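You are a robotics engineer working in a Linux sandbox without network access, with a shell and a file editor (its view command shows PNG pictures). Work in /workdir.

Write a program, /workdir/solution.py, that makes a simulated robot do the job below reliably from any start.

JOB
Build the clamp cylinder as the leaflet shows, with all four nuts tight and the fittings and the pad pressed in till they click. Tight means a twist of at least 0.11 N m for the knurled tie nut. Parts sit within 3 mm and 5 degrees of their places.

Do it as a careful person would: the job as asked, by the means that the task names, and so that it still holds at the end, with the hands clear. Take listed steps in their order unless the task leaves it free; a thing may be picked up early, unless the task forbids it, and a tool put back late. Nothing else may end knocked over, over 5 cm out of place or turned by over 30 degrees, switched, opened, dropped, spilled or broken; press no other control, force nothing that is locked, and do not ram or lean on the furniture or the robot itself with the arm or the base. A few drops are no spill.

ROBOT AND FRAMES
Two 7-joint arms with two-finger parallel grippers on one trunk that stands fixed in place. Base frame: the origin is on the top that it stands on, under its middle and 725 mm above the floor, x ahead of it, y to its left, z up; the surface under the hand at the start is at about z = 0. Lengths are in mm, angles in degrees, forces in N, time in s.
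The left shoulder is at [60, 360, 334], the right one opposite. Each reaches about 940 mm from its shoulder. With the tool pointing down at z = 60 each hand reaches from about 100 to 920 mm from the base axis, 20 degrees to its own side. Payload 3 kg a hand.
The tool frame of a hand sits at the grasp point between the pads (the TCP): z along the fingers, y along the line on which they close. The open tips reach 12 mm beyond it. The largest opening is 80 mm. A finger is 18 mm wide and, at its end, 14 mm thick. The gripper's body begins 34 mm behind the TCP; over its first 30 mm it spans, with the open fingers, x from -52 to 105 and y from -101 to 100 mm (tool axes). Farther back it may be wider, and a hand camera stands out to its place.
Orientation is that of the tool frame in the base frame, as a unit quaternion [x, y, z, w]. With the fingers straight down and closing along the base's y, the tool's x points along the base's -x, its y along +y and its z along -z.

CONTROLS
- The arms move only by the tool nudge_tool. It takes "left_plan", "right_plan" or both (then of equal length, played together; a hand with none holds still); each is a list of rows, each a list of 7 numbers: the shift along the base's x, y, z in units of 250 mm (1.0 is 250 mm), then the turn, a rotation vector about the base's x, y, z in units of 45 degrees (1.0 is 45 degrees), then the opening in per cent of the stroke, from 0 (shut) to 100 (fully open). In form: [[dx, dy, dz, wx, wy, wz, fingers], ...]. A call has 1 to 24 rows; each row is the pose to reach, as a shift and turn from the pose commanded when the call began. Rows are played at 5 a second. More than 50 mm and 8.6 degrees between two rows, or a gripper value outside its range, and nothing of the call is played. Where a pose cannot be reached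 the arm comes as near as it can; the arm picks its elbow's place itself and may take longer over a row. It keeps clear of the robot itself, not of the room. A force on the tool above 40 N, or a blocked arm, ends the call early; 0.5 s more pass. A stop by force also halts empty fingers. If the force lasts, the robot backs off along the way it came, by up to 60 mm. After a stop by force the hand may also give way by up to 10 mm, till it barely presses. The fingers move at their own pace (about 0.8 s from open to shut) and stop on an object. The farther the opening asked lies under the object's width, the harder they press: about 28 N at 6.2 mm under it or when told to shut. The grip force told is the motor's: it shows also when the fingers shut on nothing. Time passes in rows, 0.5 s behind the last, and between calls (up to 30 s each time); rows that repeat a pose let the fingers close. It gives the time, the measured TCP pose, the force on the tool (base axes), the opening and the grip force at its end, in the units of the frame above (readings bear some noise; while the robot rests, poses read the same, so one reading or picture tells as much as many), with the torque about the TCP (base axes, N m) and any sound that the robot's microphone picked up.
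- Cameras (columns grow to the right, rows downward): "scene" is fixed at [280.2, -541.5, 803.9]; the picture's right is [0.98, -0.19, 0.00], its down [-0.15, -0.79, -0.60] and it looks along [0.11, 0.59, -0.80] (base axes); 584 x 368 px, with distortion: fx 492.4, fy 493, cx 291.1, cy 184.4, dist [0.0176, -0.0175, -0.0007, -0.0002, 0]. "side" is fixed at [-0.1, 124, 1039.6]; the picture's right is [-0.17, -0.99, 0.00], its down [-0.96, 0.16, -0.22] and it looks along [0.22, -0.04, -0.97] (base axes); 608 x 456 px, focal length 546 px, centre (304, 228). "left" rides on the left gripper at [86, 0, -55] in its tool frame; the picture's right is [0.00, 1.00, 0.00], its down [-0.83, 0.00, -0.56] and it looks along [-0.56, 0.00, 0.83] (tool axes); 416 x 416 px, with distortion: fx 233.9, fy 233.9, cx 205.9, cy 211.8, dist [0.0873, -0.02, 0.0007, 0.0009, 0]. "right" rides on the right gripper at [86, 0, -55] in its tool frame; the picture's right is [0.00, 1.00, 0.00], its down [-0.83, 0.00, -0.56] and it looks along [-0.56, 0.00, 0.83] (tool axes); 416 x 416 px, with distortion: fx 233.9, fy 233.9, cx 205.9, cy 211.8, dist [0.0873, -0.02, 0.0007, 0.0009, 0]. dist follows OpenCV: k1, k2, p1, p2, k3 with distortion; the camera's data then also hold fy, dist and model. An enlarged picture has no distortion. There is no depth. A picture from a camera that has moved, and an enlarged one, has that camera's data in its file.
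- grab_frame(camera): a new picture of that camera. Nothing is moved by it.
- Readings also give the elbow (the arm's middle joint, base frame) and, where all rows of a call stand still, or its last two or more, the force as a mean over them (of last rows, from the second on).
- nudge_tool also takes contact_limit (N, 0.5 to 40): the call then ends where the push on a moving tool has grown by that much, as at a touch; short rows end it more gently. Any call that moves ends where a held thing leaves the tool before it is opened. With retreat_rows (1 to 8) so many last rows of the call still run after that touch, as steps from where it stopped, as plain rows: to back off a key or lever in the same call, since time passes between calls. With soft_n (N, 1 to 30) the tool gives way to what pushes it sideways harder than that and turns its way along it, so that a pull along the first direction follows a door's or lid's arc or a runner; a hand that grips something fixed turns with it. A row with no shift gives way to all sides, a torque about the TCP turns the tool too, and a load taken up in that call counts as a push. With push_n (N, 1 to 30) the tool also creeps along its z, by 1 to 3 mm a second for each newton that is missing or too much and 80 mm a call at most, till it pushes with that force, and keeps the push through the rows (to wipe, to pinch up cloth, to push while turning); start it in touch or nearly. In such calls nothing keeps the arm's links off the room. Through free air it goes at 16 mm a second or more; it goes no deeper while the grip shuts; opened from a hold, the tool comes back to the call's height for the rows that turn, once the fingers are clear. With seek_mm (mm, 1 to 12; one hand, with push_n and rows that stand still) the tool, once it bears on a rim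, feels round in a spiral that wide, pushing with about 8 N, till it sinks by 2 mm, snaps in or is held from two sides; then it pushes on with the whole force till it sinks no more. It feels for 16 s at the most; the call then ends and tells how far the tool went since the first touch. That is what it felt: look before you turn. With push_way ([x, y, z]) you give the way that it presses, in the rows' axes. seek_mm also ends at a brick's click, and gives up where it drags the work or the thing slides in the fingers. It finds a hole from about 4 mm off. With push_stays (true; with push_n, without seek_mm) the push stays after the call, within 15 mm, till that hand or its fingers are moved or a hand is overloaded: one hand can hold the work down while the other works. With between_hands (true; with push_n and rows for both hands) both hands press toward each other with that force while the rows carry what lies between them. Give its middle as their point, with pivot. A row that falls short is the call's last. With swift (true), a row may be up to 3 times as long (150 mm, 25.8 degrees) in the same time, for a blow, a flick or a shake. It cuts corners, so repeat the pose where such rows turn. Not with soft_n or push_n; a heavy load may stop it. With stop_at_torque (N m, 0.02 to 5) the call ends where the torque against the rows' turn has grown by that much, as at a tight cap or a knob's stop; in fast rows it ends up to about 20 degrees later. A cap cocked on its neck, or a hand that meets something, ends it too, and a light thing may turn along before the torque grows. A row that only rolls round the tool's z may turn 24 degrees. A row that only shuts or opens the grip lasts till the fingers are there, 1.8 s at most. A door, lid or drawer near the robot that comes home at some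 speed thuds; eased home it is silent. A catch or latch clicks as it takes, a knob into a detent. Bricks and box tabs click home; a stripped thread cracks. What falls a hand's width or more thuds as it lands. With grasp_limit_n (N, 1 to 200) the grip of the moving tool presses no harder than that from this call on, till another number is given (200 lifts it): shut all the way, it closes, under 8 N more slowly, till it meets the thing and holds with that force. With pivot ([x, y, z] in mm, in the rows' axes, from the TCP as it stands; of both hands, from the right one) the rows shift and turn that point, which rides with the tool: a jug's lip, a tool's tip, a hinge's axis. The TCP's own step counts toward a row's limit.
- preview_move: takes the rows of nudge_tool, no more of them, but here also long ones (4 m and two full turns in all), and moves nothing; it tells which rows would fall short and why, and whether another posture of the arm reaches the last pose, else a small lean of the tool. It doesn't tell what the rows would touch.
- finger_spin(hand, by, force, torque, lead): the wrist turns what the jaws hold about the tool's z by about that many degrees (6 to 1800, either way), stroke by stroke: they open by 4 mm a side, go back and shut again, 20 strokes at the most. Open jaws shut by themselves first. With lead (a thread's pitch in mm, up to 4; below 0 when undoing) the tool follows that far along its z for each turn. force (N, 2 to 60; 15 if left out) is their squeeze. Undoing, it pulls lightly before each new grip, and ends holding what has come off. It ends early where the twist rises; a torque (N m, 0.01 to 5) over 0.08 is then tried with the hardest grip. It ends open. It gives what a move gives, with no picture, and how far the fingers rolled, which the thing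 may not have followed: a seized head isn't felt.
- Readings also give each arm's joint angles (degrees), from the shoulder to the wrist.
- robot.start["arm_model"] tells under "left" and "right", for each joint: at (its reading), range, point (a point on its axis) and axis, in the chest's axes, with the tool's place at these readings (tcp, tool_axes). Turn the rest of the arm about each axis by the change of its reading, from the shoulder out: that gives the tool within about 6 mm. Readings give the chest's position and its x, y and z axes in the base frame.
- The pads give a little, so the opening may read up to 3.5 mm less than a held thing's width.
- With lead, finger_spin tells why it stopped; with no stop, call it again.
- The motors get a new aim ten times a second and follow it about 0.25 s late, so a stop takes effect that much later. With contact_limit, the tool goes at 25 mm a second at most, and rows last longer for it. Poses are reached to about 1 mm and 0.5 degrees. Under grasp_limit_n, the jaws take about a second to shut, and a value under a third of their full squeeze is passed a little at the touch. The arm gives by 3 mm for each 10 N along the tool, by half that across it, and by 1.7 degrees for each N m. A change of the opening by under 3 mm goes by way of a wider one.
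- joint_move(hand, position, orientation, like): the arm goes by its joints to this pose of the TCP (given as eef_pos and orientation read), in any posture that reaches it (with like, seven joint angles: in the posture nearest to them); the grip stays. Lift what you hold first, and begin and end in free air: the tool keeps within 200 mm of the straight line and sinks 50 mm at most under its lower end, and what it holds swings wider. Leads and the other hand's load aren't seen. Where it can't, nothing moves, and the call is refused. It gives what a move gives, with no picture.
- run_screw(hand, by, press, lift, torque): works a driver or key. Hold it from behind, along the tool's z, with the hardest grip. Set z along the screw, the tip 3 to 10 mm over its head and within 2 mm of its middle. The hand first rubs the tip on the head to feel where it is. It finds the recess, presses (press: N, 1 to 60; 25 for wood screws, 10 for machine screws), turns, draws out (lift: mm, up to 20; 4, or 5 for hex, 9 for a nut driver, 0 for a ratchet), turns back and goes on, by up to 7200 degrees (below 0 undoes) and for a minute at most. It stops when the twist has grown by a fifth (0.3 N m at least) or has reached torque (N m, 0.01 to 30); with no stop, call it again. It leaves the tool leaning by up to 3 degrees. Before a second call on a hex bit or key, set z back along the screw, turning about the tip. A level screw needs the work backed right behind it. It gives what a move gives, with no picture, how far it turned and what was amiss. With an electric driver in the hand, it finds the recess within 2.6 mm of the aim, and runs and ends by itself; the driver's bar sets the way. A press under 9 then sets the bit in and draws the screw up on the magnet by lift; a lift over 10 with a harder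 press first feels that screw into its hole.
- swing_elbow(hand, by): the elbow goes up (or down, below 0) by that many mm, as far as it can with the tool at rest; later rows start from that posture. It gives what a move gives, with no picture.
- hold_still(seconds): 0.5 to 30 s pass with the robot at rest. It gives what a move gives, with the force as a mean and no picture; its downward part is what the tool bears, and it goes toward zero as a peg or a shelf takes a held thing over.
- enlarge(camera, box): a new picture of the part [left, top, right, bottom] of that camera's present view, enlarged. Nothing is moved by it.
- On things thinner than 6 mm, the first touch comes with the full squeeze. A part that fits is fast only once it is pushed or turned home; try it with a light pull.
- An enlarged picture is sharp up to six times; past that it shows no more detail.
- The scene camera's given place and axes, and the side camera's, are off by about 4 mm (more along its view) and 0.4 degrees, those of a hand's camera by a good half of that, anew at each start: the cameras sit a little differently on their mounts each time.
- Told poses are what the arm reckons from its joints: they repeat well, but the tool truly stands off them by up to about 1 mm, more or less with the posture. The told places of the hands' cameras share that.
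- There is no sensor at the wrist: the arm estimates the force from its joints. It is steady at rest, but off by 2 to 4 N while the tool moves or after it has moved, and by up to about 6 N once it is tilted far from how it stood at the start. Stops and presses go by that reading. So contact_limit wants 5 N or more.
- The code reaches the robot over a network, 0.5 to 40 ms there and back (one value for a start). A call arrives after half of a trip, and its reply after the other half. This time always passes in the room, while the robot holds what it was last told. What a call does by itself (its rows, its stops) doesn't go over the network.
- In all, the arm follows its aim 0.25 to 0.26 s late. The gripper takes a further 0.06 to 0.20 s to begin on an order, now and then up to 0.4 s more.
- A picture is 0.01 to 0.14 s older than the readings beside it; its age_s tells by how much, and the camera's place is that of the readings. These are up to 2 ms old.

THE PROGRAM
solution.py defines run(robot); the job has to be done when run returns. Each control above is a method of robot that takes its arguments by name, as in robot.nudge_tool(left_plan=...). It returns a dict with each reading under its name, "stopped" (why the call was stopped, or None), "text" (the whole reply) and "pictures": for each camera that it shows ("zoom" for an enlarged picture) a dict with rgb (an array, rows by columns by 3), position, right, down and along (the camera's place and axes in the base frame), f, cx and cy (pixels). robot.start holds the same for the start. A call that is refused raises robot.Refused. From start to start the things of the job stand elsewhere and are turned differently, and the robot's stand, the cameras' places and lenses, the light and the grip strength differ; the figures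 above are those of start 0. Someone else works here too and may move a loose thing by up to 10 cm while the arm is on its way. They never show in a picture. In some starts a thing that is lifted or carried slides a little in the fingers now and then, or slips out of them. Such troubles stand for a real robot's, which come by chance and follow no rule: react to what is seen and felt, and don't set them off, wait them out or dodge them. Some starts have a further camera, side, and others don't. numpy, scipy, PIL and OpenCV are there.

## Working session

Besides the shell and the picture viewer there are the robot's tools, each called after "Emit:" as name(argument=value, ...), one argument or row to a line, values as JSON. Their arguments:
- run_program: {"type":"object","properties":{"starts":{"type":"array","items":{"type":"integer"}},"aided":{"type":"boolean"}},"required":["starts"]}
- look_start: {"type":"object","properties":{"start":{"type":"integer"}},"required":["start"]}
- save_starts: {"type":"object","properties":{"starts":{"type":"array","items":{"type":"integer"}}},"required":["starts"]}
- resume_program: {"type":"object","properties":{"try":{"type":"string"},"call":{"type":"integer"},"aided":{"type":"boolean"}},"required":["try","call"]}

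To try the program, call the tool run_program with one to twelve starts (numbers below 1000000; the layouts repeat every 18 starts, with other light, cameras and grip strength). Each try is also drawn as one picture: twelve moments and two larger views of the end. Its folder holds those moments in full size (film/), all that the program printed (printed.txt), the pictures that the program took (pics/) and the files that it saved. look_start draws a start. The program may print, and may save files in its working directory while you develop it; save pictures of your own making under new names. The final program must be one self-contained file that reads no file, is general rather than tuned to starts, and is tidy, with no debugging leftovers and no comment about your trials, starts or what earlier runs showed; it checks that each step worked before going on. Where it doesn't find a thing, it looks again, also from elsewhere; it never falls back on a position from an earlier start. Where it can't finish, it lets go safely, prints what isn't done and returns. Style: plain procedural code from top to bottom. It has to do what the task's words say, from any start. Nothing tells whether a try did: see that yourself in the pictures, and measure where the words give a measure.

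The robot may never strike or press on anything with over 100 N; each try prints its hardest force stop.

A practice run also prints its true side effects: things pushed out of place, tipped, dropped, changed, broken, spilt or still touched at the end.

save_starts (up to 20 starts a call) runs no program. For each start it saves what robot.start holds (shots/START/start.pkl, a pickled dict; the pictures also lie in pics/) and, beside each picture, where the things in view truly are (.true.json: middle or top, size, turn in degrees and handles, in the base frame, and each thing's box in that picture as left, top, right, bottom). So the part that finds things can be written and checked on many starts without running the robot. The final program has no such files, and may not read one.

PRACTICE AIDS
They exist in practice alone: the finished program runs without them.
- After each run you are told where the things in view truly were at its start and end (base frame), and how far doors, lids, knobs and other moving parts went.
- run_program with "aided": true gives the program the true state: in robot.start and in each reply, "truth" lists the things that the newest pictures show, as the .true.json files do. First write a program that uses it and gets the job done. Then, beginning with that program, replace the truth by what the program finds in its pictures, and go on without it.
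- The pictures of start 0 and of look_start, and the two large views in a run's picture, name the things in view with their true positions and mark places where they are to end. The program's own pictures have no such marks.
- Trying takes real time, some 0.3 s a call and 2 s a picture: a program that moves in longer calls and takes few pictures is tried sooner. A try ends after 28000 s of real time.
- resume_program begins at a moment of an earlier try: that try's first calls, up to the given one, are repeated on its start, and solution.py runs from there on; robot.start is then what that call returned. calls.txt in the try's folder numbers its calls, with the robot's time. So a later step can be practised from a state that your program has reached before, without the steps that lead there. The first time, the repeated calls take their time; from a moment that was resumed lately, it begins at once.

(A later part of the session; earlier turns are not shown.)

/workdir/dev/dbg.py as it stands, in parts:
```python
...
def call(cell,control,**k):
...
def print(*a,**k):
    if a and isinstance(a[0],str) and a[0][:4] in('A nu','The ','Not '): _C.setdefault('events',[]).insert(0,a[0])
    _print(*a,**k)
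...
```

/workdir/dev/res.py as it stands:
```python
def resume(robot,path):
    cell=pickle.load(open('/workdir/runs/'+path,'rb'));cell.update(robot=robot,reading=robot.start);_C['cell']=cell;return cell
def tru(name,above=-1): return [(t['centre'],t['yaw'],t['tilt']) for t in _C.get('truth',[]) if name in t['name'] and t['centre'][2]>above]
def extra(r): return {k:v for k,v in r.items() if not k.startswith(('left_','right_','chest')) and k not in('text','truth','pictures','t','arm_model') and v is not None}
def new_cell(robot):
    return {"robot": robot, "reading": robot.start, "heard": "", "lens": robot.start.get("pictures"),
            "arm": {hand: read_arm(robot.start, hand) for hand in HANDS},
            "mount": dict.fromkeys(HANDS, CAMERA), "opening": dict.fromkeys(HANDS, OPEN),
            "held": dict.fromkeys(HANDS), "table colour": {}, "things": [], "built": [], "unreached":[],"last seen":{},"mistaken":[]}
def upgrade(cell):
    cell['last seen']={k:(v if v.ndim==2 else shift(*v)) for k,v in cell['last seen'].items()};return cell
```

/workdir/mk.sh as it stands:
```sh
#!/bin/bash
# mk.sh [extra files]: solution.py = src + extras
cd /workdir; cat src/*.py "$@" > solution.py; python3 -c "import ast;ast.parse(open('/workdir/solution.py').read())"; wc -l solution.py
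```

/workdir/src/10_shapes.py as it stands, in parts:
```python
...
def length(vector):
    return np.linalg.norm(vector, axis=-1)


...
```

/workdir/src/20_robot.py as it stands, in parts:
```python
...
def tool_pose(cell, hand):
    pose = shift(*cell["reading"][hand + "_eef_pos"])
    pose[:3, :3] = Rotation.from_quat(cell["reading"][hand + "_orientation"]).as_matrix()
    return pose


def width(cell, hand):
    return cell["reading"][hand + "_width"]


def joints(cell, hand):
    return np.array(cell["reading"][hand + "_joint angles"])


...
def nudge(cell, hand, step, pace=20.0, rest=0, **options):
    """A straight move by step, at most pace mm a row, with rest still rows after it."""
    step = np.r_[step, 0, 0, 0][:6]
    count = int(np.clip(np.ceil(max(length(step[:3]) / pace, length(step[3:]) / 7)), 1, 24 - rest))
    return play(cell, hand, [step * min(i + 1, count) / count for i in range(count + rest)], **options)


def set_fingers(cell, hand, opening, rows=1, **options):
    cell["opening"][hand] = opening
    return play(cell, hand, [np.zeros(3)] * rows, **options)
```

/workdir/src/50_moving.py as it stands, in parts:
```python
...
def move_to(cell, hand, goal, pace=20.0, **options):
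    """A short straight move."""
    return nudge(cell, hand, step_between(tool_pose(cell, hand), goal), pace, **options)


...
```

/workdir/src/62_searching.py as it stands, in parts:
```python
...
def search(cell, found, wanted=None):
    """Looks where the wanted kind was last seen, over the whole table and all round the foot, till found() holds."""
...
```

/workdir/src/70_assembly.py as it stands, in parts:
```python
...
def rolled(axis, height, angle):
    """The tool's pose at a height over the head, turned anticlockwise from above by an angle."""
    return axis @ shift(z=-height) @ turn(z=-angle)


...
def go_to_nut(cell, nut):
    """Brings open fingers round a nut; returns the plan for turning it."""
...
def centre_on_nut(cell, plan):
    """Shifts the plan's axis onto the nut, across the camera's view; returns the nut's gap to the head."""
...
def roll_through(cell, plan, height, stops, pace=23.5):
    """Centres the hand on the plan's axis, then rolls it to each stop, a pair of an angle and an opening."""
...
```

```bash
cd /workdir && awk '$1>=505 && $1<=680' runs/043_start150/printed.txt | grep -v "fit " | sed "s/{'stop_at_torque': 0.18}/T/" | cut -c1-135; cat dev/e38.py | head -40
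```

```text
 505.1    #333 r nudge 8  [213.3, 81.6, 182.3] F [-1.2, 0.2, -1.0] w 22.1 0.1 [  29    0   41  143    0   36 -151]  
 507.1    #334 r joint 0  [213.7, 81.4, 182.4] F [-1.3, 0.4, -0.9] w 22.1 0.1 [  29    0   41  143    0   36 -151]  
 507.1   fit_in_views ('[193.7  60.7  -1.3] h-176 l0', array([-0. , -0.1, -0.3,  0. ,  0. , -0. ])) (0.1s)
 508.6    #336 r nudge 3  [213.4, 82.9, 148.8] F [0.1, -0.1, 1.2] w 22.1 0.0 [  29    6   40  143   -8   31 -146]  
 508.6   fit_in_views ('[193.8  60.7  -1.1] h-176 l0', array([-0. ,  0. , -0.1,  0. ,  0. , -0. ])) (0.1s)
 510.0    #338 r nudge 2  [213.0, 83.7, 133.1] F [0.2, 0.0, 0.8] w 22.1 0.0 [  30    9   38  143  -12   29 -143]  
 510.0   go_to_nut ('right', np.float64(40.25), np.float64(-5.75)) (23.9s)
 511.6    #339 r nudge 3  [213.2, 82.5, 131.5] F [-0.2, 0.1, 0.5] w 20.1 0.1 [  23   11   45  143  -15   29 -181]  
 511.6   centre_on_nut gap 5.54 axis [213.2  83.1 108.9] (0.8s)
 516.8    #341 r nudge 22  [214.0, 83.7, 131.2] F [-0.9, -0.9, 0.1] w 19.8 0.0 [  35    9   34  143  -10   29 -104]  
 516.8   centre_on_nut gap 5.20 axis [213.2  83.5 108.9] (0.8s)
 521.5    #343 r nudge 21  [213.0, 83.3, 132.0] F [0.2, 1.7, -0.8] w 19.8 0.1 [  22   11   46  143  -16   29 -180]  
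 521.5   centre_on_nut gap 4.54 axis [213.   83.6 108.9] (0.8s)
 526.7    #345 r nudge 22  [213.1, 83.5, 131.4] F [1.2, 1.1, -1.2] w 19.8 0.0 [  34    9   35  143  -11   28 -103]  
 526.7   centre_on_nut gap 4.43 axis [212.9  84.2 108.9] (0.8s)
 531.4    #347 r nudge 21  [212.6, 83.9, 130.9] F [0.0, 1.0, -0.2] w 19.7 0.0 [  25   11   43  143  -16   29 -180]  
 531.4   centre_on_nut gap 4.10 axis [212.8  84.2 108.9] (1.1s)
 536.6    #349 r nudge 22  [212.9, 84.8, 131.6] F [-0.4, -0.9, -1.3] w 19.8 0.2 [  35    9   33  143  -10   28 -103]  
 536.6   centre_on_nut gap 3.54 axis [212.8  84.4 108.9] (1.0s)
 541.4    #351 r nudge 21  [212.7, 84.6, 131.8] F [-0.8, 0.5, -0.7] w 19.8 0.0 [  26   10   42  142  -15   29 -181]  
 541.4   centre_on_nut gap 3.27 axis [212.7  84.4 108.9] (0.8s)
 546.5    #353 r nudge 22  [213.3, 83.5, 131.0] F [-0.4, -0.1, -1.1] w 19.5 0.1 [  37    9   32  143  -10   29 -104]  
 546.5   centre_on_nut gap 2.84 axis [212.7  84.2 108.9] (0.8s)
 551.3    #355 r nudge 21  [212.3, 84.6, 131.3] F [-1.0, 0.4, -0.6] w 19.8 0.0 [  27   11   42  143  -15   29 -181]  
 551.3   centre_on_nut gap 2.47 axis [212.2  84.3 108.9] (1.1s)
 556.8    #357 r nudge 22  [212.4, 84.2, 132.2] F [3.0, -0.7, -0.2] w 19.8 0.6 [  37    9   32  143  -10   29 -103]  
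 556.8   centre_on_nut gap 1.99 axis [212.2  84.8 108.9] (1.0s)
 561.6    #359 r nudge 21  [211.7, 84.8, 130.4] F [-0.1, -0.1, -0.2] w 19.9 0.0 [  25   11   44  143  -16   29 -180]  
 561.6   centre_on_nut gap 1.80 axis [212.1  84.8 108.9] (1.4s)
 566.7    #361 r nudge 22  [212.0, 84.5, 131.6] F [0.6, 0.9, 0.3] w 19.8 0.0 [  36    9   33  143  -10   29 -104]  
 566.7   centre_on_nut gap 2.02 axis [212.1  85.4 108.9] (0.9s)
 571.5    #363 r nudge 21  [212.4, 85.9, 131.8] F [-0.7, -0.1, 0.3] w 19.7 0.0 [  25   11   43  143  -15   29 -181]  
 571.5   centre_on_nut gap 1.29 axis [211.8  85.4 108.9] (1.0s)
 572.5    #365 r nudge 2  [211.4, 84.5, 131.8] F [0.2, 0.2, -0.6] w 19.7 0.0 [  27   10   42  142  -14   30 -168]  
 572.5   centre_on_nut gap 1.39 axis [212.   85.4 108.9] (1.0s)
 574.3    #367 r nudge 3  [212.5, 86.3, 125.8] F [1.5, -1.2, 0.0] w 13.6 22.4 [  30   11   38  142  -15   29 -168]  
 576.6    #368 r nudge 7 T [213.6, 85.5, 125.5] F [5.9, 2.4, -0.8] w 13.6 21.4 [  36   10   33  143  -13   28 -126]  
 579.4    #369 r nudge 7  [210.4, 84.8, 126.3] F [0.2, 0.0, -0.9] w 13.5 22.4 [  29   11   40  143  -16   29 -167]  
 581.3    #370 r nudge 7 T [209.8, 85.4, 126.2] F [-6.3, -3.2, 2.6] w 13.5 22.2 [  35   10   34  143  -12   28 -126]  
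 584.4    #371 r nudge 7  [211.9, 87.6, 126.4] F [-3.9, 3.9, -0.3] w 13.5 22.0 [  30   11   39  142  -15   28 -169]  
 586.3    #372 r nudge 7 T [213.1, 86.5, 125.9] F [-3.2, 7.4, 0.2] w 13.5 21.8 [  35   10   33  142  -12   28 -127]  
 589.1    #373 r nudge 7  [211.1, 83.1, 125.6] F [-4.1, 2.6, -0.3] w 14.2 22.0 [  28   11   40  143  -16   28 -168]  
 591.0    #374 r nudge 7 T [211.0, 85.3, 125.5] F [-8.2, 1.9, 1.9] w 13.5 22.1 [  34   11   34  142  -12   28 -126]  
 594.1    #375 r nudge 7  [213.0, 86.0, 126.0] F [-3.4, 3.3, -0.7] w 13.5 22.3 [  30   11   39  143  -15   28 -168]  
 596.0    #376 r nudge 7 T [213.1, 86.0, 126.0] F [0.2, 7.3, -0.4] w 13.5 21.9 [  36   10   33  142  -12   28 -127]  
 598.9    #377 r nudge 7  [212.3, 83.7, 126.1] F [-2.4, 1.8, -0.1] w 13.5 21.9 [  29   11   40  143  -16   29 -167]  
 600.9    #378 r nudge 7 T [210.9, 85.1, 125.9] F [-5.0, -3.2, 0.8] w 13.5 21.6 [  34   10   34  143  -12   28 -127]  
 604.0    #379 r nudge 7  [213.0, 86.1, 125.7] F [-1.6, 1.4, -1.5] w 13.5 21.6 [  30   11   38  142  -15   28 -168]  
 605.9    #380 r nudge 7 T [213.0, 86.1, 125.6] F [1.4, 4.8, 0.0] w 13.5 22.0 [  36   10   33  142  -12   28 -126]  
 608.6    #381 r nudge 7  [212.4, 83.6, 126.1] F [0.9, -2.7, 0.6] w 13.5 22.3 [  28   11   40  142  -15   29 -168]  
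 610.5    #382 r nudge 7 T [210.5, 85.0, 126.0] F [-1.7, -4.9, 1.2] w 13.5 21.6 [  35   10   34  143  -12   28 -126]  
 613.3    #383 r nudge 7  [213.2, 86.4, 125.8] F [1.3, -0.5, -0.6] w 13.5 22.6 [  30   11   38  142  -15   28 -168]  
 615.2    #384 r nudge 7 T [213.2, 86.3, 125.7] F [6.7, 3.6, -1.2] w 13.5 21.7 [  36   10   33  142  -12   28 -126]  
 617.9    #385 r nudge 7  [211.9, 84.4, 125.8] F [3.6, -0.7, -0.7] w 13.5 21.9 [  29   11   40  143  -15   28 -168]  
 619.8    #386 r nudge 7 T [210.4, 85.7, 125.8] F [-1.0, 1.4, 0.2] w 13.5 22.0 [  35   10   34  143  -12   28 -126]  
 622.7    #387 r nudge 7  [212.1, 85.1, 126.3] F [1.5, -0.2, 0.2] w 13.5 21.7 [  30   11   38  142  -15   29 -168]  
 624.6    #388 r nudge 7 T [210.9, 85.9, 126.0] F [-3.6, 2.2, 0.5] w 13.5 22.2 [  36   10   33  143  -12   28 -126]  
 627.6    #389 r nudge 7  [212.3, 85.8, 126.2] F [-2.8, 1.5, -0.7] w 13.5 22.3 [  29   11   40  142  -15   28 -168]  
 629.5    #390 r nudge 7 T [211.4, 86.4, 126.2] F [-1.4, 6.4, 0.7] w 13.5 22.1 [  35   10   34  143  -12   28 -127]  
 632.4    #391 r nudge 7  [211.8, 84.4, 125.2] F [-3.1, 1.1, -1.1] w 13.5 21.4 [  31   11   38  143  -15   28 -168]  
 634.4    #392 r nudge 7 T [210.9, 85.5, 125.0] F [-0.7, 0.0, 0.6] w 13.5 22.3 [  35   11   34  142  -12   28 -137]  row 6 (right hand)
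 637.3    #393 r nudge 7  [212.2, 85.0, 126.5] F [1.2, -0.1, 0.4] w 13.9 21.9 [  29   11   39  142  -15   29 -168]  
 639.6    #394 r nudge 7 T [210.6, 85.9, 125.8] F [-0.9, 3.3, 0.1] w 13.8 21.7 [  35   10   34  143  -13   28 -125]  
 642.4    #395 r nudge 7  [212.4, 85.6, 126.0] F [-3.1, 0.7, -0.3] w 13.8 21.8 [  28   12   40  142  -16   29 -167]  
 644.5    #396 r nudge 7 T [211.2, 86.2, 126.0] F [-0.5, 1.9, -1.4] w 13.5 22.6 [  33   11   35  142  -13   28 -129]  row 7 (right hand
 647.4    #397 r nudge 7  [212.4, 85.6, 125.9] F [0.9, -0.7, 0.1] w 13.8 21.7 [  26   12   42  142  -17   29 -167]  
 649.7    #398 r nudge 7 T [210.3, 85.8, 125.9] F [-2.9, 3.5, -0.9] w 13.7 22.5 [  33   11   36  143  -13   28 -125]  
 652.4    #399 r nudge 7  [212.2, 85.0, 126.0] F [-2.5, 1.0, 0.1] w 13.7 22.2 [  25   12   43  142  -18   29 -167]  
 654.7    #400 r nudge 7 T [211.0, 86.2, 125.8] F [-7.3, 2.5, -0.7] w 13.7 21.7 [  31   11   37  143  -14   28 -125]  
 657.4    #401 r nudge 7  [213.2, 84.7, 125.7] F [-2.2, 2.1, -0.2] w 13.7 21.7 [  27   12   41  142  -16   29 -167]  
 659.8    #402 r nudge 7 T [211.9, 86.2, 125.6] F [-2.4, 2.5, -1.2] w 13.6 22.5 [  33   11   36  142  -13   28 -126]  
 662.5    #403 r nudge 7  [213.0, 84.1, 126.7] F [-0.6, 0.8, 0.8] w 13.6 21.9 [  26   12   42  143  -17   29 -166]  
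 664.4    #404 r nudge 7 T [212.0, 86.3, 126.0] F [-1.6, 2.5, 2.2] w 13.6 22.3 [  32   11   36  142  -14   28 -125]  
 667.3    #405 r nudge 7  [213.0, 84.7, 125.1] F [1.5, -0.6, -0.6] w 13.6 22.1 [  27   12   41  142  -17   29 -167]  
 669.2    #406 r nudge 7 T [210.1, 85.7, 125.6] F [-3.8, -0.7, -1.0] w 13.5 21.7 [  33   11   35  143  -13   28 -125]  
 671.9    #407 r nudge 7  [213.0, 85.3, 127.0] F [1.7, -0.7, 0.1] w 13.6 21.9 [  26   12   42  142  -17   29 -167]  
 674.3    #408 r nudge 7 T [211.0, 86.1, 126.1] F [-3.1, 1.3, 3.6] w 13.5 21.9 [  32   11   36  143  -13   28 -125]  
 677.0    #409 r nudge 7  [212.8, 84.6, 124.9] F [-2.5, 0.0, -0.1] w 13.5 22.0 [  27   12   41  142  -16   29 -167]  
 678.9    #410 r nudge 7 T [210.9, 86.4, 125.7] F [-3.0, 2.2, -1.2] w 13.5 22.5 [  34   11   35  142  -13   28 -126]  
def _run(robot):
    cell=upgrade(resume(robot,'035_start114/cell_584.pkl'))
    plan=go_to_nut(cell,cell['built'][8]);h=plan['hand']
    M=lambda:cell['reading'][h+'_moment'][2]
    def yaw():
        r=robot.grab_frame(camera=h);return [t['yaw'] for t in r['truth'] if 'nut' in t['name'] and length(t['centre'][:2]-plan['axis'][:2,3])<9]
    for a in (46,-46): roll_through(cell,plan,23,[(a,20)]);centre_on_nut(cell,plan)
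    print('RES yaw',yaw())
    for height,pace in ((17,3),(17,7)):
      D=[]
      for k in range(12):
        roll_through(cell,plan,height,[(22,20),(22,0)],15);m0=M()
        n=int(44/pace);play(cell,h,[[0,0,0,0,0,-44*(i+1)/n] for i in range(n)]);m1=M();w=width(cell,h);set_fingers(cell,h,20);D.append((m0,m1,M(),w))
      D=np.array(D);print('RES',height,pace,'shut %.3f loaded %.3f open %.3f'%tuple(D[:,:3].mean(axis=0)),[round(x,2) for x in (D[:,1]-D[:,2]).tolist()],yaw())
    for k in range(2):
        roll_through(cell,plan,17,[(0,20),(0,0)],15);o=[(cell['reading'][h+'_grip_force'],cell['reading'][h+'_contact_force'][2])]
        for j in range(7): r=nudge(cell,h,[0,0,2.5],1.3);o.append((round(tool_pose(cell,h)[2,3],1).item(),cell['reading'][h+'_contact_force'][2]))
        set_fingers(cell,h,20);print('RES pull',o)
    for th in (0.11,0.13,0.15,0.18):
        roll_through(cell,plan,17,[(15,20)])
        r=call(cell,'finger_spin',hand=h,by=30,force=60,torque=th,lead=1)
        print('RES spin',th,extra(r),yaw())
```

```bash
cd /workdir && cat > dev/t23.py <<'E'
import re,glob,sys
import numpy as np
tab={}
for f in sorted(sum([glob.glob('runs/%s*/printed.txt'%p) for p in sys.argv[1:]],[])):
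    L=open(f).read().splitlines(); cur=[];prev=None
    def out():
        if cur: print(f[5:17],cur[0][3],'%.0f'%np.mean([c[2] for c in cur]),' '.join('%d%s'%(round((c[1]-13)*10),c[0]) for c in cur))
    for l in L:
        if 'go_to_nut (' in l: out();cur=[]
        m=re.search(r'#\d+ (.) .* w ([\d.]+) ([\d.]+) \[(.*?)\](.*)',l)
        if not m: continue
        if 'stop_at_torque' in l:
            r=re.search(r'row (\d+)',m.group(5))
            cur.append(('X'+r.group(1) if r else '',prev,float(m.group(3)),m.group(1)))
        prev=float(m.group(2))
    out()
E
python3 dev/t23.py 043 041 040
```

```text
040_start126 r 37 9X4 3X3 9X5
040_start126 r 37 3X7 5X2 3 2X2 2X2 2X2
040_start126 r 37 3X4 9X6 9 9X7 9X7 9X7
040_start126 r 37 3X3 11X5 11X6
040_start127 r 25 5X4 11X4 11 11 11X5 11X5 11X6
040_start127 r 25 5X7 5 11X5 11X4 11X5
040_start127 l 25 11 8 5X2 5X3 5X2
040_start127 r 25 5 8X4 8X3 11X4
040_start128 r 41 10X5 3X3 1X2
040_start128 r 41 1X3 1X3 3X3
040_start128 r 41 1X3 9X4 9X4
040_start128 r 41 10X3 3X2 3X3
040_start129 r 31 11 2X3 5X3 5X3
040_start129 r 31 11X6 5X2 11X4
040_start129 r 31 5X5 11X7 11X7
040_start129 r 31 8X4 5X4 8X4
040_start130 r 27 6X4 10 10 6X3 6 6X3 6 6X2 6 6X2 6 6X2 6 6X2 6X2 6 6X3 6 6X2 6X2
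040_start130 r 27 10 6X2 10X5 10 10X4 10X5 10X5
040_start130 r 27 6X5 10X2 10X6
040_start130 r 27 10 6X3 6 6 6X2 6X2 6 6X3 6 6X2 6X3 6 6X2 6X3 6X3
040_start131 r 23 9X3 4X3 7X4
040_start131 l 23 4X6 9X7 7X7
040_start131 l 23 12 12 9 7 4 4 4 4 4 4 4 4 4 4 4 12 9X7 9X7 9X7
040_start131 l 23 14 7 9X7 7X7 7X7
040_start132 l 25 11X3 5 4X4 5X3 9X4
040_start132 r 25 5X3 5 5 5 4X3 4X2 4 4X3 4 4X2 4X2 4 4X2 4X3 4X2
040_start132 r 25 5X3 13X6 13X5
040_start132 r 25 11X4 11 10X7 10 10 9X7 9X7 9X7
040_start140 r 41 4X4 4X3 2X3
040_start140 r 41 7 2 2 2 2 2 2 2 2X3 3 2X2 2X2 2X3
040_start140 r 41 4X5 7X2 7X2
040_start140 r 41 9X3 2 4X3 4X4 6X4
041_start133 l 23 12X7 7 5 5 5X2 5X3 4X2
041_start133 l 23 9X7 7X3 4X3 4X2
041_start133 l 23 9X3 5 4 4X3 4X3 4X2
041_start133 l 23 7X3 12 12 12X6 12X6 13X7
041_start134 r 24 12X5 7 4 4 9X5 9X4 12 12 12 12X4 12X5
041_start134 l 24 12X7 4X3 7X4 9X4
041_start134 r 24 7 4X3 9X4 9 9X5 9X4
041_start134 l 24 4X3 12 12 12X5 12X6 12X5
041_start135 l 34 8X4 8X3 8X2 5X7
041_start135 r 34 2X5 5X2 5X3 5X3
041_start135 r 34 5X3 5X4 8X3 8 8X3
041_start135 r 34 8X7 8 8 8 8X7 8X2 8X7
041_start136 r 41 1X3 7 3X2 3X2 3X2
041_start136 r 41 9X4 9X2 3X2 1X2
041_start136 r 41 1X3 10X5 10X6 10X4
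041_start136 r 41 3X3 9X5 10X5 9X5
041_start137 r 22 4 13 13X6 13 13 13X6 13 13 13 13X6 13 13X6 13 13 13 13X7 13X6 13X7
041_start137 r 22 4 11X7 9X7 9X7 6 6X7
041_start137 l 22 13X7 6 4X7 6X3 6 4X7
041_start137 r 22 13X7 6X2 9X7 6 6X3
041_start138 l 39 6X4 6X7 6X2 6X2
041_start138 l 39 3X4 3X2 3X4 6X3
041_start138 l 39 3X3 9X7 9X6 9X6
041_start138 l 39 9X3 3X2 6X3 6X4
041_start139 l 36 10X6 8 6X2 3X3 3 3X2
041_start139 l 36 10X5 3X3 10X4 10X4
041_start139 l 36 3 8X4 8X4 8X4 8X5
041_start139 l 36 8 3X4 3X3 3X2 3X3
041_start141 l 22 10X3 6 4X3 6X3 6X4
041_start141 l 22 10X4 10 10X7 10 10X7 10 8 8 6X3 6 6X2 6 6 6X7 6 6 6 6 4 6X7 6X3 4X2 6X3
041_start141 r 22 10X3 6X3 4X3 6 4X3
041_start141 r 22 14X7 8X7 6X7 6 6X7
041_start142 l 35 2X4 11X6 11X6 11X4
041_start142 l 35 9X5 11X6 11 11X2 11X7
041_start142 l 35 9X3 2X2 4X3 6X4
041_start142 r 35 11X6 2 2X2 2 2 2X2 2X2
041_start143 r 25 10X7 6X3 3X3 10X5
041_start143 r 25 6 13X6 6X7 6X2 6 6X7
041_start143 r 25 13X7 6X3 6 6X7 6 6 6 6 6 6 6 6X2 3X2 3X7 3 3X2
041_start143 r 25 10 3X2 3X3 3X2 3X3
043_start150 l 22 9 5 4 5X4 5X3 6X4 7X3
043_start150 r 22 6 5 5 12 5 5 5 5 5 5 5 5 5X6 9 8X7 8 7 7 6 6 6 5 5 5 5 5 5 5 4 5 4 5 5 5 5 5 5 5 5 4 4X3 4X6 4X6 4X6
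043_start150 r 22 12 12 12 12 11 11 11 11 10 11 10 11 10 10 10 10 10 10 9 9 9 9 9 8 9 8 9 8 8 8 8 7 8 7 6 7 6 6 6 6 6 5 5 5 5
043_start150 r 22 12 13 12 12 12 11 12 11 12 12 12 11 11 11 11 11 11 10 11 10 10 10 10 10 10 10 10 9 9 8 9 8 9 8 8 7 8 8 8 7 7 6 6 7 6
043_start152 r 27 10X4 8X7 5 5X3 5 5 5X2
043_start152 l 27 10 5X4 8X4 10X5 10X4
043_start152 r 27 5X5 13 13 13 13X5 13 10X6 10 10 10 10 10X7 10 10 10X7 10 10 10X7 10X7 10 10X2
043_start152 l 27 5X4 10X5 10 10 13X6 13X5
```

```bash
cd /workdir && awk '/^def tighten/,/^# -----/' runs/035_start114/solution.py; grep -n "TIGHT" runs/035_start114/solution.py; grep "fit_in_views" runs/043_start150/printed.txt | awk '$1>300' | grep "\[19" | cut -c1-70 | awk 'NR%2'; cat dev/e36.py; grep -v "#\|fit" runs/036_start114/printed.txt | cut -c1-300 | head -30;  grep -v "#\|fit" runs/037_start114/printed.txt | cut -c1-300 | head -30
```

```text
def tighten(cell, plan):
    """Turns a nut with the hardest grip till three strokes running have met more than the asked twist."""
    hand, half, met = plan["hand"], min(plan["half"], 22), 0
    middle = np.clip(-plan["bias"], half - plan["half"], plan["half"] - half)
    new_grip = [(middle + half, CLEAR_OF_NUT), (middle + half, 0)]
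    stroke_end = [(middle - half, 0), (middle - half, CLEAR_OF_NUT)]
    roll_through(cell, plan, 23, new_grip[:1])
    centre_on_nut(cell, plan)
    for count in range(20):
        roll_through(cell, plan, 17, stroke_end * (count > 0) + new_grip, 15)
        limit = np.mean(plan["idle twists"]) + TWIST_NOISE + TIGHT - twist(cell, hand)
        stroke = move_to(cell, hand, rolled(plan["axis"], 17, middle - half), stop_at_torque=max(float(limit), 0.02))
        met = met + 1 if stroke["stopped"] else 0
        if met == 3:
            break
    else:
        print("A nut is down on the head and turned with the hardest grip, but its twist could not be felt.")
    roll_through(cell, plan, 17, stroke_end, 15)
    plan["nut"]["at"] = np.array([*plan["nut"]["at"][:2], HEAD_TOP])
    nudge(cell, hand, [0, 0, 45], 12)


# ---------------------------------------------------------------- the foot
1714:TIGHT, TWIST_NOISE = 0.11, 0.06
1823:        limit = np.mean(plan["idle twists"]) + TWIST_NOISE + TIGHT - twist(cell, hand)
 300.9   fit_in_views ('[193.5  62.8   1.3] h-177 l0', array([-0.1,  0
 314.9   fit_in_views ('[193.   62.    1.5] h-177 l0', array([ 0.4,  0
 337.0   fit_in_views ('[194.1  61.5  -0.3] h-176 l0', array([-0.2, -0
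 474.3   fit_in_views ('[194.3  59.2  -1.4] h-176 l0', array([-0.1, -0
 486.5   fit_in_views ('[194.4  59.1  -1.5] h-176 l0', array([-0. , -0
 508.6   fit_in_views ('[193.8  60.7  -1.1] h-176 l0', array([-0. ,  0
 823.0   fit_in_views ('[197.7  71.2  -0.9] h176 l0', array([ 0.2, -0.
 842.7   fit_in_views ('[196.9  72.3  -1.1] h176 l0', array([ 0. ,  0.
1159.9   fit_in_views ('[197.   73.   -1.1] h175 l0', array([-0.1,  0.
1167.2   fit_in_views ('[197.1  73.   -1.1] h175 l0', array([-0.1,  0.
1170.3   fit_in_views ('[197.   73.1  -1.2] h175 l0', array([-0.1,  0.
1500.5   fit_in_views ('[196.6  73.9  -0.7] h174 l0', array([-0.2,  0.
1522.3   fit_in_views ('[197.   73.7  -0.9] h174 l0', array([ 0.2, -0.
1524.5   fit_in_views ('[197.1  73.6  88.6] h174 l0', array([-0.1, -0.
1546.0   fit_in_views ('[197.1  73.6  -1.3] h174 l0', array([ 0.1,  0.
1548.2   fit_in_views ('[196.8  74.   38.7] h174 l0', array([-0.3,  0.
def _run(robot):
    cell=upgrade(resume(robot,'035_start114/cell_584.pkl'))
    try: is_seated(cell,'right',STEPS[9])
    except Setback: recover(cell)
    keep_trying(cell,6,do_step,9)
{'name': 'knurled tie nut', 'centre': [173.0, 40.0, 117.0], 'size': [15.0, 15.0, 14.0], 'yaw': -5.0, 'tilt': 0, 'foot_top_z': [110.0, 124.0]}
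{'name': 'knurled tie nut', 'centre': [215.0, 42.0, 117.0], 'size': [15.0, 15.0, 14.0], 'yaw': 101.0, 'tilt': 180, 'foot_top_z': [110.0, 124.0]}
{'name': 'knurled tie nut', 'centre': [171.0, 82.0, 117.0], 'size': [15.0, 15.0, 14.0], 'yaw': 178.0, 'tilt': 0, 'foot_top_z': [110.0, 124.0]}
{'name': 'knurled tie nut', 'centre': [213.0, 84.0, 117.0], 'size': [15.0, 15.0, 14.0], 'yaw': 94.0, 'tilt': 0, 'foot_top_z': [110.0, 124.0]}
taken
                                                                                                                                                                                                                                                                                                            
END t=833 real=1284 built=10 ['[([173.0, 40.0, 117.0], 0), ([215.0, 42.0, 117.0], 180), ([171.0, 82.0, 117.0], 0), ([213.0, 84.0, 117.0], 0)]']
 833.0 !! Setback in is_seated: the nut has not caught the thread
 833.0 add_part ========== nut call 2 real 3
 833.0 make_handy [214.8  41.9 122.8] h-177 l180
 833.0   plan_transfer None (1.4s)
 833.0   plan_transfer None (1.5s)
 833.0   plan_transfer ('left', 40, 'tilt 124', '[214.8  41.9 122.8] h-177 l180') (1.9s)
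 833.0   route 21 (0.1s)
 845.8   route 16 (0.0s)
 856.2   forget nut (0.0s)
 857.3 put_down [ 250. -180.   10.] h160 l101
 857.3   route 22 (0.1s)
 863.7   recognise v7 ['pad'] [0] -> None (0.4s)
 871.9   recognise v10 ['nut', 'pad'] [0] -> ('nut', 0.63, '[ 253.3 -181.6    7.5] h159 l90') (0.8s)
 871.9   recognise v11 ['nut'] [0] -> None (0.4s)
 871.9 make_handy [ 253.3 -181.6    7.5] h159 l90
 871.9   plan_transfer None (3.9s)
 871.9   plan_transfer ('left', 27, 'tilt 41', '[ 253.3 -181.6    7.5] h159 l90') (1.3s)
 871.9   route 10 (0.0s)
 887.6   forget nut (0.0s)
 888.8 put_down [ 250.  -180.     0.6] h160 l6
 888.8   route 13 (0.0s)
 901.3   recognise v19 ['nut', 'pad'] [0] -> ('nut', 0.67, '[ 250.4 -179.5    0. ] h-0 l0') (0.1s)
 901.3   recognise v20 ['nut'] [0] -> None (0.4s)
 901.3   plan_transfer ('left', 18, 'tilt 0', '[ 250.4 -179.5    0. ] h-0 l0') (1.5s)
 901.3   route 6 (0.0s)
 909.5   forget nut (0.0s)
 910.7   vantage_near (array([0., 0.]), np.float64(0.93)) (0.1s)
 910.7   route 7 (0.0s)
 917.2   line_up [215.6  42.6 114.9] h143 l0 (12.2s)
 924.9   lower want 0.0 got 0.7 off [-0.1 -0.9] (19.8s)
```

```bash
cd /workdir && cat > dev/e44.py <<'E'
def _run(robot):
    cell=resume(robot,'043_start150/cell_615.pkl')
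    plan=go_to_nut(cell,cell['built'][8]);h=plan['hand']
    M=lambda:cell['reading'][h+'_moment'][2]
    def yaw():
        r=robot.grab_frame(camera=h);return [t['yaw'] for t in r['truth'] if 'nut' in t['name'] and length(t['centre'][:2]-plan['axis'][:2,3])<9]
    def centre():
        for a in (-46,46): roll_through(cell,plan,23,[(a,20)]);centre_on_nut(cell,plan)
    centre();print('RES yaw',h,yaw(),joints(cell,h))
    for op,th in ((20,0.06),(0,0.15)):
        D=[];E=[]
        for k in range(16):
            roll_through(cell,plan,17,[(22,20),(22,op)],15);m0=M();w=width(cell,h)
            r=move_to(cell,h,rolled(plan['axis'],17,-22),stop_at_torque=th)
            D.append(th);th=max(0.02,th+(0.015 if r['stopped'] else -0.015))
            roll_through(cell,plan,17,[(-22,op),(-22,20)],15);E.append(M()-m0)
        print('RES stair',op,'mean %.3f'%np.mean(D[4:]),[round(x,2) for x in D],'drift %.3f +- %.3f'%(np.mean(E),np.std(E)),w,yaw())
    centre()
    for th in (0.11,0.13,0.15,0.18):
      for k in range(2):
        roll_through(cell,plan,17,[(20,20)])
        r=call(cell,'finger_spin',hand=h,by=45,force=60,torque=th,lead=1)
        print('RES spin',th,extra(r),yaw(),joints(cell,h))
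E
./mk.sh dev/dbg.py dev/res.py dev/e44.py; ls runs/043_start150/cell_615.pkl; sed -n 613,617p runs/043_start150/calls.txt
```

```text
2140 solution.py
runs/043_start150/cell_615.pkl
613 1141.5 s nudge_tool
614 1143.0 s nudge_tool
615 1144.3 s nudge_tool
616 1149.0 s nudge_tool
617 1149.0 s enlarge
```

Emit:
resume_program(
  try="043_start150",
  call=615,
  aided=true,
)

```text
start 150: the program ran to its end; ended at 1388 s after 137 calls; force stops 0; side effects: none; picture: runs/044_start150/film.png
truly, at the start (base frame, mm): cylinder foot middle [194.0, 62.0, 60.0], turned -176.0 degrees; barrel gasket middle [222.0, 220.0, 14.0], turned -128.0 degrees; cylinder barrel middle [93.0, 155.0, 30.0], turned 106.0 degrees; piston middle [467.0, 220.0, 50.0], turned 88.0 degrees; buffer ring middle [407.0, 363.0, 5.0], turned 118.0 degrees; cylinder head middle [100.0, -195.0, 10.0], turned 139.0 degrees; rod bush middle [311.0, -150.0, 11.0], turned -91.0 degrees; knurled tie nut middle [355.0, -46.0, 7.0], turned -3.0 degrees; knurled tie nut middle [532.0, -112.0, 7.0], turned -99.0 degrees; knurled tie nut middle [217.0, -171.0, 7.0], turned -105.0 degrees; knurled tie nut middle [234.0, -96.0, 7.0], turned 94.0 degrees; red air fitting middle [550.0, -48.0, 16.0], turned -10.0 degrees; blue air fitting middle [368.0, 203.0, 16.0], turned 25.0 degrees; pressure pad middle [439.0, 34.0, 9.0], turned 38.0 degrees; cylinder leaflet middle [629.0, 250.0, 133.0], turned -90.0 degrees; fitting block middle [445.0, -150.0, 10.0], turned -90.0 degrees
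truly, at the end (base frame, mm): cylinder foot middle [197.0, 73.0, 60.0], turned 175.0 degrees; barrel gasket middle [197.0, 72.0, 32.0], turned -116.0 degrees; cylinder barrel middle [198.0, 73.0, 64.0], turned 115.0 degrees; piston middle [198.0, 73.0, 90.0], turned 111.0 degrees; buffer ring middle [198.0, 73.0, 61.0], turned -155.0 degrees; cylinder head middle [181.0, 74.0, 100.0], turned 175.0 degrees; rod bush middle [198.0, 73.0, 109.0], turned 179.0 degrees; knurled tie nut middle [175.0, 54.0, 117.0], turned -8.0 degrees; knurled tie nut middle [532.0, -112.0, 7.0], turned -99.0 degrees; knurled tie nut middle [178.0, 95.0, 117.0], turned 175.0 degrees; knurled tie nut middle [220.0, 92.0, 117.0], turned 84.0 degrees; red air fitting middle [550.0, -48.0, 16.0], turned -10.0 degrees; blue air fitting middle [368.0, 203.0, 16.0], turned 25.0 degrees; pressure pad middle [439.0, 34.0, 9.0], turned 38.0 degrees; gasket rest middle [222.0, 220.0, 6.0], turned -128.0 degrees; fitting block middle [445.0, -150.0, 10.0], turned -90.0 degrees
5.8    #121 r nudge 3  [177.9, 96.6, 126.2] F [0.3, 0.7, -0.2] w 19.5 0.1 [ 31  12  42 142 -17  29 -63]  
1372.2    #122 r finge 0  [177.9, 96.1, 126.1] F [0.3, 1.3, -2.2] w 22.5 0.0 [ 37  11  35 143 -13  28 -20]  
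RES spin 0.15 {'fingers rolled': 45.0, 'strokes': 1} [175.0] [ 37.9  11.   35.8 143.1 -13.4  28.3 -20. ]
1373.8    #123 r nudge 3  [177.3, 96.1, 126.3] F [0.6, 0.2, -0.5] w 20.2 0.2 [ 31  12  42 142 -17  29 -62]  
1380.4    #124 r finge 0  [177.6, 96.5, 126.2] F [0.7, -0.1, -1.4] w 22.5 0.1 [ 38  11  35 142 -14  28 -20]  
RES spin 0.18 {'fingers rolled': 45.0, 'strokes': 1} [175.0] [ 38.   11.2  35.9 142.8 -14.   28.9 -20.2]
1381.6    #125 r nudge 3  [177.2, 95.4, 126.1] F [0.5, 0.1, -0.5] w 20.5 0.0 [ 30  12  42 142 -17  29 -62]  
1388.2    #126 r finge 0  [178.1, 95.9, 125.7] F [0.2, -0.2, 0.1] w 22.5 0.1 [ 37  11  35 142 -13  28 -19]  
RES spin 0.18 {'fingers rolled': 45.0, 'strokes': 1} [175.0] [ 37.9  11.2  35.8 142.8 -13.9  28.9 -19.3]
                                                                                                                                                                                                                                                                                                                                                                                                                                                                                                                                                                                                                                                                                                                                                                                                                                                                                                                                                                                                                                                                                                                                                                                                                                                                                                                                                                                                                                                                                                                                                            
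END t=1388 real=2771 built=9 []
```

```bash
cd /workdir && cp dev/clean_042.py solution.py; grep -h RES runs/044*/printed.txt | cut -c1-330
```

```text
RES yaw right [178.0] [ 32.3  10.7  41.5 143.1 -14.8  29.4 -90.4]
RES stair 20 mean 0.020 [0.06, 0.04, 0.03, 0.02, 0.02, 0.02, 0.02, 0.02, 0.02, 0.02, 0.02, 0.02, 0.02, 0.02, 0.02, 0.02] drift 0.031 +- 0.074 20.3 [178.0]
RES stair 0 mean 0.080 [0.15, 0.14, 0.12, 0.14, 0.12, 0.11, 0.12, 0.11, 0.09, 0.08, 0.06, 0.08, 0.06, 0.05, 0.06, 0.05] drift -0.122 +- 0.087 13.5 [176.0]
RES spin 0.11 {'fingers rolled': 45.0, 'strokes': 1} [176.0] [ 38.9  10.9  34.9 143.2 -12.9  28.4 -19.8]
RES spin 0.11 {'stopped': 'the twist at the wrist rose to the torque asked for', 'fingers rolled': 1.0, 'strokes': 2} [176.0] [ 32.   12.1  41.4 142.8 -17.3  29.2 -62.5]
RES spin 0.13 {'fingers rolled': 45.0, 'strokes': 1} [176.0] [ 38.7  11.   35.  143.  -13.5  28.5 -20. ]
RES spin 0.13 {'fingers rolled': 45.0, 'strokes': 1} [175.0] [ 38.3  10.8  35.6 143.  -13.   28.8 -20.4]
RES spin 0.15 {'fingers rolled': 45.0, 'strokes': 1} [175.0] [ 38.3  11.1  35.4 142.9 -13.8  28.8 -19.8]
RES spin 0.15 {'fingers rolled': 45.0, 'strokes': 1} [175.0] [ 37.9  11.   35.8 143.1 -13.4  28.3 -20. ]
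RES spin 0.18 {'fingers rolled': 45.0, 'strokes': 1} [175.0] [ 38.   11.2  35.9 142.8 -14.   28.9 -20.2]
RES spin 0.18 {'fingers rolled': 45.0, 'strokes': 1} [175.0] [ 37.9  11.2  35.8 142.8 -13.9  28.9 -19.3]
```

```bash
cd /workdir && cat > dev/e45.py <<'E'
def _run(robot):
    cell=resume(robot,'043_start150/cell_615.pkl')
    plan=go_to_nut(cell,cell['built'][8]);h=plan['hand']
    M=lambda:round(cell['reading'][h+'_moment'][2],2)
    def yaw():
        r=robot.grab_frame(camera=h);return [t['yaw'] for t in r['truth'] if 'nut' in t['name'] and length(t['centre'][:2]-plan['axis'][:2,3])<9]
    def centre():
        for a in (-46,46): roll_through(cell,plan,23,[(a,20)]);centre_on_nut(cell,plan)
    def H(): call(cell,'hold_still',seconds=0.5);return M()
    def stairs(n):
      for op,th in ((20,0.06),(0,0.17)):
        D=[];E=[]
        for k in range(n):
            roll_through(cell,plan,17,[(22,20),(22,op)],15);m0=M();w=width(cell,h)
            r=move_to(cell,h,rolled(plan['axis'],17,-22),stop_at_torque=th);m1=M()
            D.append(th);th=max(0.02,th+(0.02 if r['stopped'] else -0.02))
            roll_through(cell,plan,17,[(-22,op),(-22,20)],15);E.append((m0,m1,M()))
        print('RES stair',op,[round(x,2) for x in D],E,w,yaw(),joints(cell,h))
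    centre();print('RES yaw',h,yaw(),joints(cell,h))
    for op in (20,20,0,0):
        o=[]
        roll_through(cell,plan,17,[(22,20)],15);o+=['back',M(),H()]
        roll_through(cell,plan,17,[(22,op)],15);o+=['shut',M(),H(),'roll']
        for a in range(16,-23,-6): move_to(cell,h,rolled(plan['axis'],17,a));o+=[(M(),width(cell,h))]
        set_fingers(cell,h,20);o+=['open',M(),H()]
        print('RES',op,o)
    roll_through(cell,plan,23,[(0,20)]);nudge(cell,h,[0,0,110])
    T=tool_pose(cell,h)
    for e in (-1,1):
      try:
        call(cell,'joint_move',hand=h,position=[float(x) for x in T[:3,3]],orientation=[float(x) for x in Rotation.from_matrix(T[:3,:3]).as_quat()],like=[75,-1,0,145,0,36,-54]);break
      except Setback as s: print('RES',s)
    move_to(cell,h,rolled(plan['axis'],40,0),12);move_to(cell,h,rolled(plan['axis'],24,0),6);centre()
    stairs(10)
E
./mk.sh dev/dbg.py dev/res.py dev/e45.py; sed -n 1,218p src/50_moving.py | grep -n "joint_move" -B12 -A8
```

```text
2151 solution.py
157-
158-
159-def is_at(cell, hand, pose, within=3.0):
160-    step = step_between(tool_pose(cell, hand), pose)
161-    return length(step[:3]) < within and length(step[3:]) < within / 2
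162-
163-
164-def straighten_arm(cell, hand, goal, posture=None):
165-    """Brings the arm to a pose nearby in a posture, by default that with the elbow upright, if it is in another."""
166-    posture = postures_for(cell["arm"][hand], [goal])[0][0] if posture is None else posture
167-    if not is_at(cell, hand, goal, ARRIVED) or abs(joints(cell, hand) - posture).max() > 25:
168-        try:
169:            call(cell, "joint_move", hand=hand, position=goal[:3, 3].tolist(), like=posture.tolist(),
170-                 orientation=Rotation.from_matrix(goal[:3, :3]).as_quat().tolist())
171-        except Setback:
172-            elbows = arm_at(cell["arm"][hand], np.array([joints(cell, hand), posture]))[1][:, 3, 2]
173-            if elbows[1] > elbows[0] + 5:
174-                call(cell, "swing_elbow", hand=hand, by=float(elbows[1] - elbows[0]))
175-
176-
177-def travel(cell, hand, goal, posture=None):
```

Emit:
resume_program(
  try="043_start150",
  call=615,
  aided=true,
)

```text
start 150: the program ran to its end; ended at 1315 s after 134 calls; force stops 0; side effects: none; picture: runs/045_start150/film.png
truly, at the start (base frame, mm): cylinder foot middle [194.0, 62.0, 60.0], turned -176.0 degrees; barrel gasket middle [222.0, 220.0, 14.0], turned -128.0 degrees; cylinder barrel middle [93.0, 155.0, 30.0], turned 106.0 degrees; piston middle [467.0, 220.0, 50.0], turned 88.0 degrees; buffer ring middle [407.0, 363.0, 5.0], turned 118.0 degrees; cylinder head middle [100.0, -195.0, 10.0], turned 139.0 degrees; rod bush middle [311.0, -150.0, 11.0], turned -91.0 degrees; knurled tie nut middle [355.0, -46.0, 7.0], turned -3.0 degrees; knurled tie nut middle [532.0, -112.0, 7.0], turned -99.0 degrees; knurled tie nut middle [217.0, -171.0, 7.0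], turned -105.0 degrees; knurled tie nut middle [234.0, -96.0, 7.0], turned 94.0 degrees; red air fitting middle [550.0, -48.0, 16.0], turned -10.0 degrees; blue air fitting middle [368.0, 203.0, 16.0], turned 25.0 degrees; pressure pad middle [439.0, 34.0, 9.0], turned 38.0 degrees; cylinder leaflet middle [629.0, 250.0, 133.0], turned -90.0 degrees; fitting block middle [445.0, -150.0, 10.0], turned -90.0 degrees
truly, at the end (base frame, mm): cylinder foot middle [197.0, 73.0, 60.0], turned 175.0 degrees; barrel gasket middle [197.0, 72.0, 32.0], turned -116.0 degrees; cylinder barrel middle [198.0, 72.0, 64.0], turned 115.0 degrees; piston middle [198.0, 72.0, 90.0], turned 111.0 degrees; cylinder head middle [181.0, 74.0, 100.0], turned 175.0 degrees; rod bush middle [198.0, 73.0, 109.0], turned 176.0 degrees; knurled tie nut middle [175.0, 53.0, 117.0], turned -8.0 degrees; knurled tie nut middle [532.0, -112.0, 7.0], turned -99.0 degrees; knurled tie nut middle [178.0, 95.0, 117.0], turned 177.0 degrees; knurled tie nut middle [220.0, 92.0, 117.0], turned 84.0 degrees; red air fitting middle [550.0, -48.0, 16.0], turned -10.0 degrees; blue air fitting middle [368.0, 203.0, 16.0], turned 25.0 degrees; pressure pad middle [439.0, 34.0, 9.0], turned 38.0 degrees; gasket rest middle [222.0, 220.0, 6.0], turned -128.0 degrees; fitting block middle [445.0, -150.0, 10.0], turned -90.0 degrees
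 70   8   4 143  -1  28 -32]  
1310.1    #128 r nudge 3  [177.7, 96.2, 125.8] F [0.6, 0.2, -0.9] w 20.5 0.0 [ 71   8   4 143  -1  27 -31]  
1312.2    #129 r nudge 5  [177.3, 95.9, 126.2] F [-1.2, -1.5, -0.3] w 13.5 22.1 [ 69   8   6 143  -2  28 -75]  
1313.0    #130 r nudge 7 {'stop_at_torque': 0.030000000000000016} [177.2, 95.9, 126.2] F [-0.6, -0.7, -0.8] w 13.5 22.2 [ 68   8   6 143  -2  28 -74]  row 2 (right hand): the torque grew by the amount asked; the commanded pose is now the measured one
1314.7    #131 r nudge 5  [177.6, 96.1, 126.0] F [-0.8, 0.8, -0.9] w 20.4 0.0 [ 72   8   3 143  -1  27 -31]  
RES stair 0 [0.17, 0.15, 0.13, 0.15, 0.13, 0.11, 0.09, 0.07, 0.05, 0.03] [(0.02, -0.08, -0.18), (-0.07, -0.06, -0.17), (0.01, 0.01, -0.14), (-0.07, -0.12, -0.07), (-0.04, 0.02, -0.13), (-0.16, -0.04, -0.18), (-0.15, -0.07, -0.15), (-0.08, 0.03, -0.11), (-0.18, -0.23, -0.14), (-0.04, 0.03, -0.11)] 13.5 [177.0] [ 72.3   8.8   3.1 143.2  -1.1  27.9 -31.8]
                                                                                                                                                                                                                                                                                                                                                                                                                                                                                                                                                                                                                                                                                                                                                                                                                                                                                                                                                                                                                                                                                                                                                                                                                                                                                                                                                                                                                                                                                        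                                                                    
END t=1315 real=257 built=9 []
```

```bash
cd /workdir && cp dev/clean_042.py solution.py; grep -h RES runs/045*/printed.txt | cut -c1-500
```

```text
RES yaw right [178.0] [ 32.   10.9  41.7 142.7 -14.4  30.  -90.8]
RES 20 ['back', -0.02, -0.08, 'shut', -0.09, -0.1, 'roll', (-0.19, 20.3), (-0.21, 20.3), (-0.18, 20.3), (-0.17, 20.3), (-0.1, 20.3), (-0.23, 20.3), (-0.21, 20.3), 'open', -0.22, -0.22]
RES 20 ['back', -0.11, -0.09, 'shut', -0.18, -0.16, 'roll', (0.0, 20.3), (-0.01, 20.3), (-0.07, 20.3), (-0.1, 20.3), (-0.08, 20.3), (-0.07, 20.3), (-0.13, 20.3), 'open', -0.13, -0.13]
RES 0 ['back', -0.19, -0.2, 'shut', -0.1, -0.12, 'roll', (0.06, 13.9), (-0.02, 14.2), (-0.12, 14.3), (-0.11, 14.3), (-0.09, 14.0), (-0.17, 13.6), (0.03, 13.5), 'open', -0.01, -0.03]
RES 0 ['back', -0.14, -0.11, 'shut', 0.07, 0.03, 'roll', (0.0, 13.9), (-0.14, 14.2), (-0.2, 14.3), (-0.13, 14.3), (-0.14, 14.0), (-0.18, 13.6), (-0.04, 13.5), 'open', -0.16, -0.12]
RES stair 20 [0.06, 0.04, 0.02, 0.02, 0.02, 0.02, 0.02, 0.02, 0.02, 0.02] [(-0.2, -0.11, -0.11), (0.01, -0.17, -0.18), (-0.1, -0.1, -0.15), (-0.16, -0.06, -0.15), (-0.16, -0.16, -0.16), (-0.18, -0.13, -0.14), (-0.08, -0.1, -0.02), (-0.19, -0.09, -0.07), (-0.17, -0.02, -0.04), (-0.08, -0.12, -0.09)] 20.4 [178.0] [ 72.2   8.9   3.3 143.2  -1.1  27.9 -31.9]
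RES stair 0 [0.17, 0.15, 0.13, 0.15, 0.13, 0.11, 0.09, 0.07, 0.05, 0.03] [(0.02, -0.08, -0.18), (-0.07, -0.06, -0.17), (0.01, 0.01, -0.14), (-0.07, -0.12, -0.07), (-0.04, 0.02, -0.13), (-0.16, -0.04, -0.18), (-0.15, -0.07, -0.15), (-0.08, 0.03, -0.11), (-0.18, -0.23, -0.14), (-0.04, 0.03, -0.11)] 13.5 [177.0] [ 72.3   8.8   3.1 143.2  -1.1  27.9 -31.8]
```

```bash
cd /workdir && cat > dev/e46.py <<'E'
def _run(robot):
    cell=resume(robot,'043_start150/cell_615.pkl')
    plan=go_to_nut(cell,cell['built'][8]);h=plan['hand']
    M=lambda:round(cell['reading'][h+'_moment'][2],3)
    def yaw():
        r=robot.grab_frame(camera=h);return [t['yaw'] for t in r['truth'] if 'nut' in t['name'] and length(t['centre'][:2]-plan['axis'][:2,3])<9]
    def centre():
        for a in (-46,46): roll_through(cell,plan,23,[(a,20)]);centre_on_nut(cell,plan)
    def H(s=0.5): call(cell,'hold_still',seconds=s);return M()
    centre();print('RES yaw',h,yaw(),joints(cell,h))
    print('RES rest',[H() for k in range(6)],[H(2) for k in range(4)])
    for a in range(22,-27,-3):
        roll_through(cell,plan,17,[(a+14,20),(a+14,0)],15)
        move_to(cell,h,rolled(plan['axis'],17,a));o=[M(),H()];w=width(cell,h)
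        set_fingers(cell,h,20);o+=[M(),H()]
        print('RES',a,w,o,'%.3f %.3f'%(o[0]-o[2],o[1]-o[3]))
    print('RES yaw',yaw())
    for sign in (1,-1):
        th=0.06;D=[];E=[]
        for k in range(10):
            roll_through(cell,plan,23,[(22*sign,20)],15);m0=M()
            r=move_to(cell,h,rolled(plan['axis'],23,-22*sign),stop_at_torque=th)
            D.append(round(th,2));th=max(0.02,th+(0.02 if r['stopped'] else -0.02));E.append((m0,M()))
        print('RES air',sign,D,E)
E
./mk.sh dev/dbg.py dev/res.py dev/e46.py
```

```text
2141 solution.py
```

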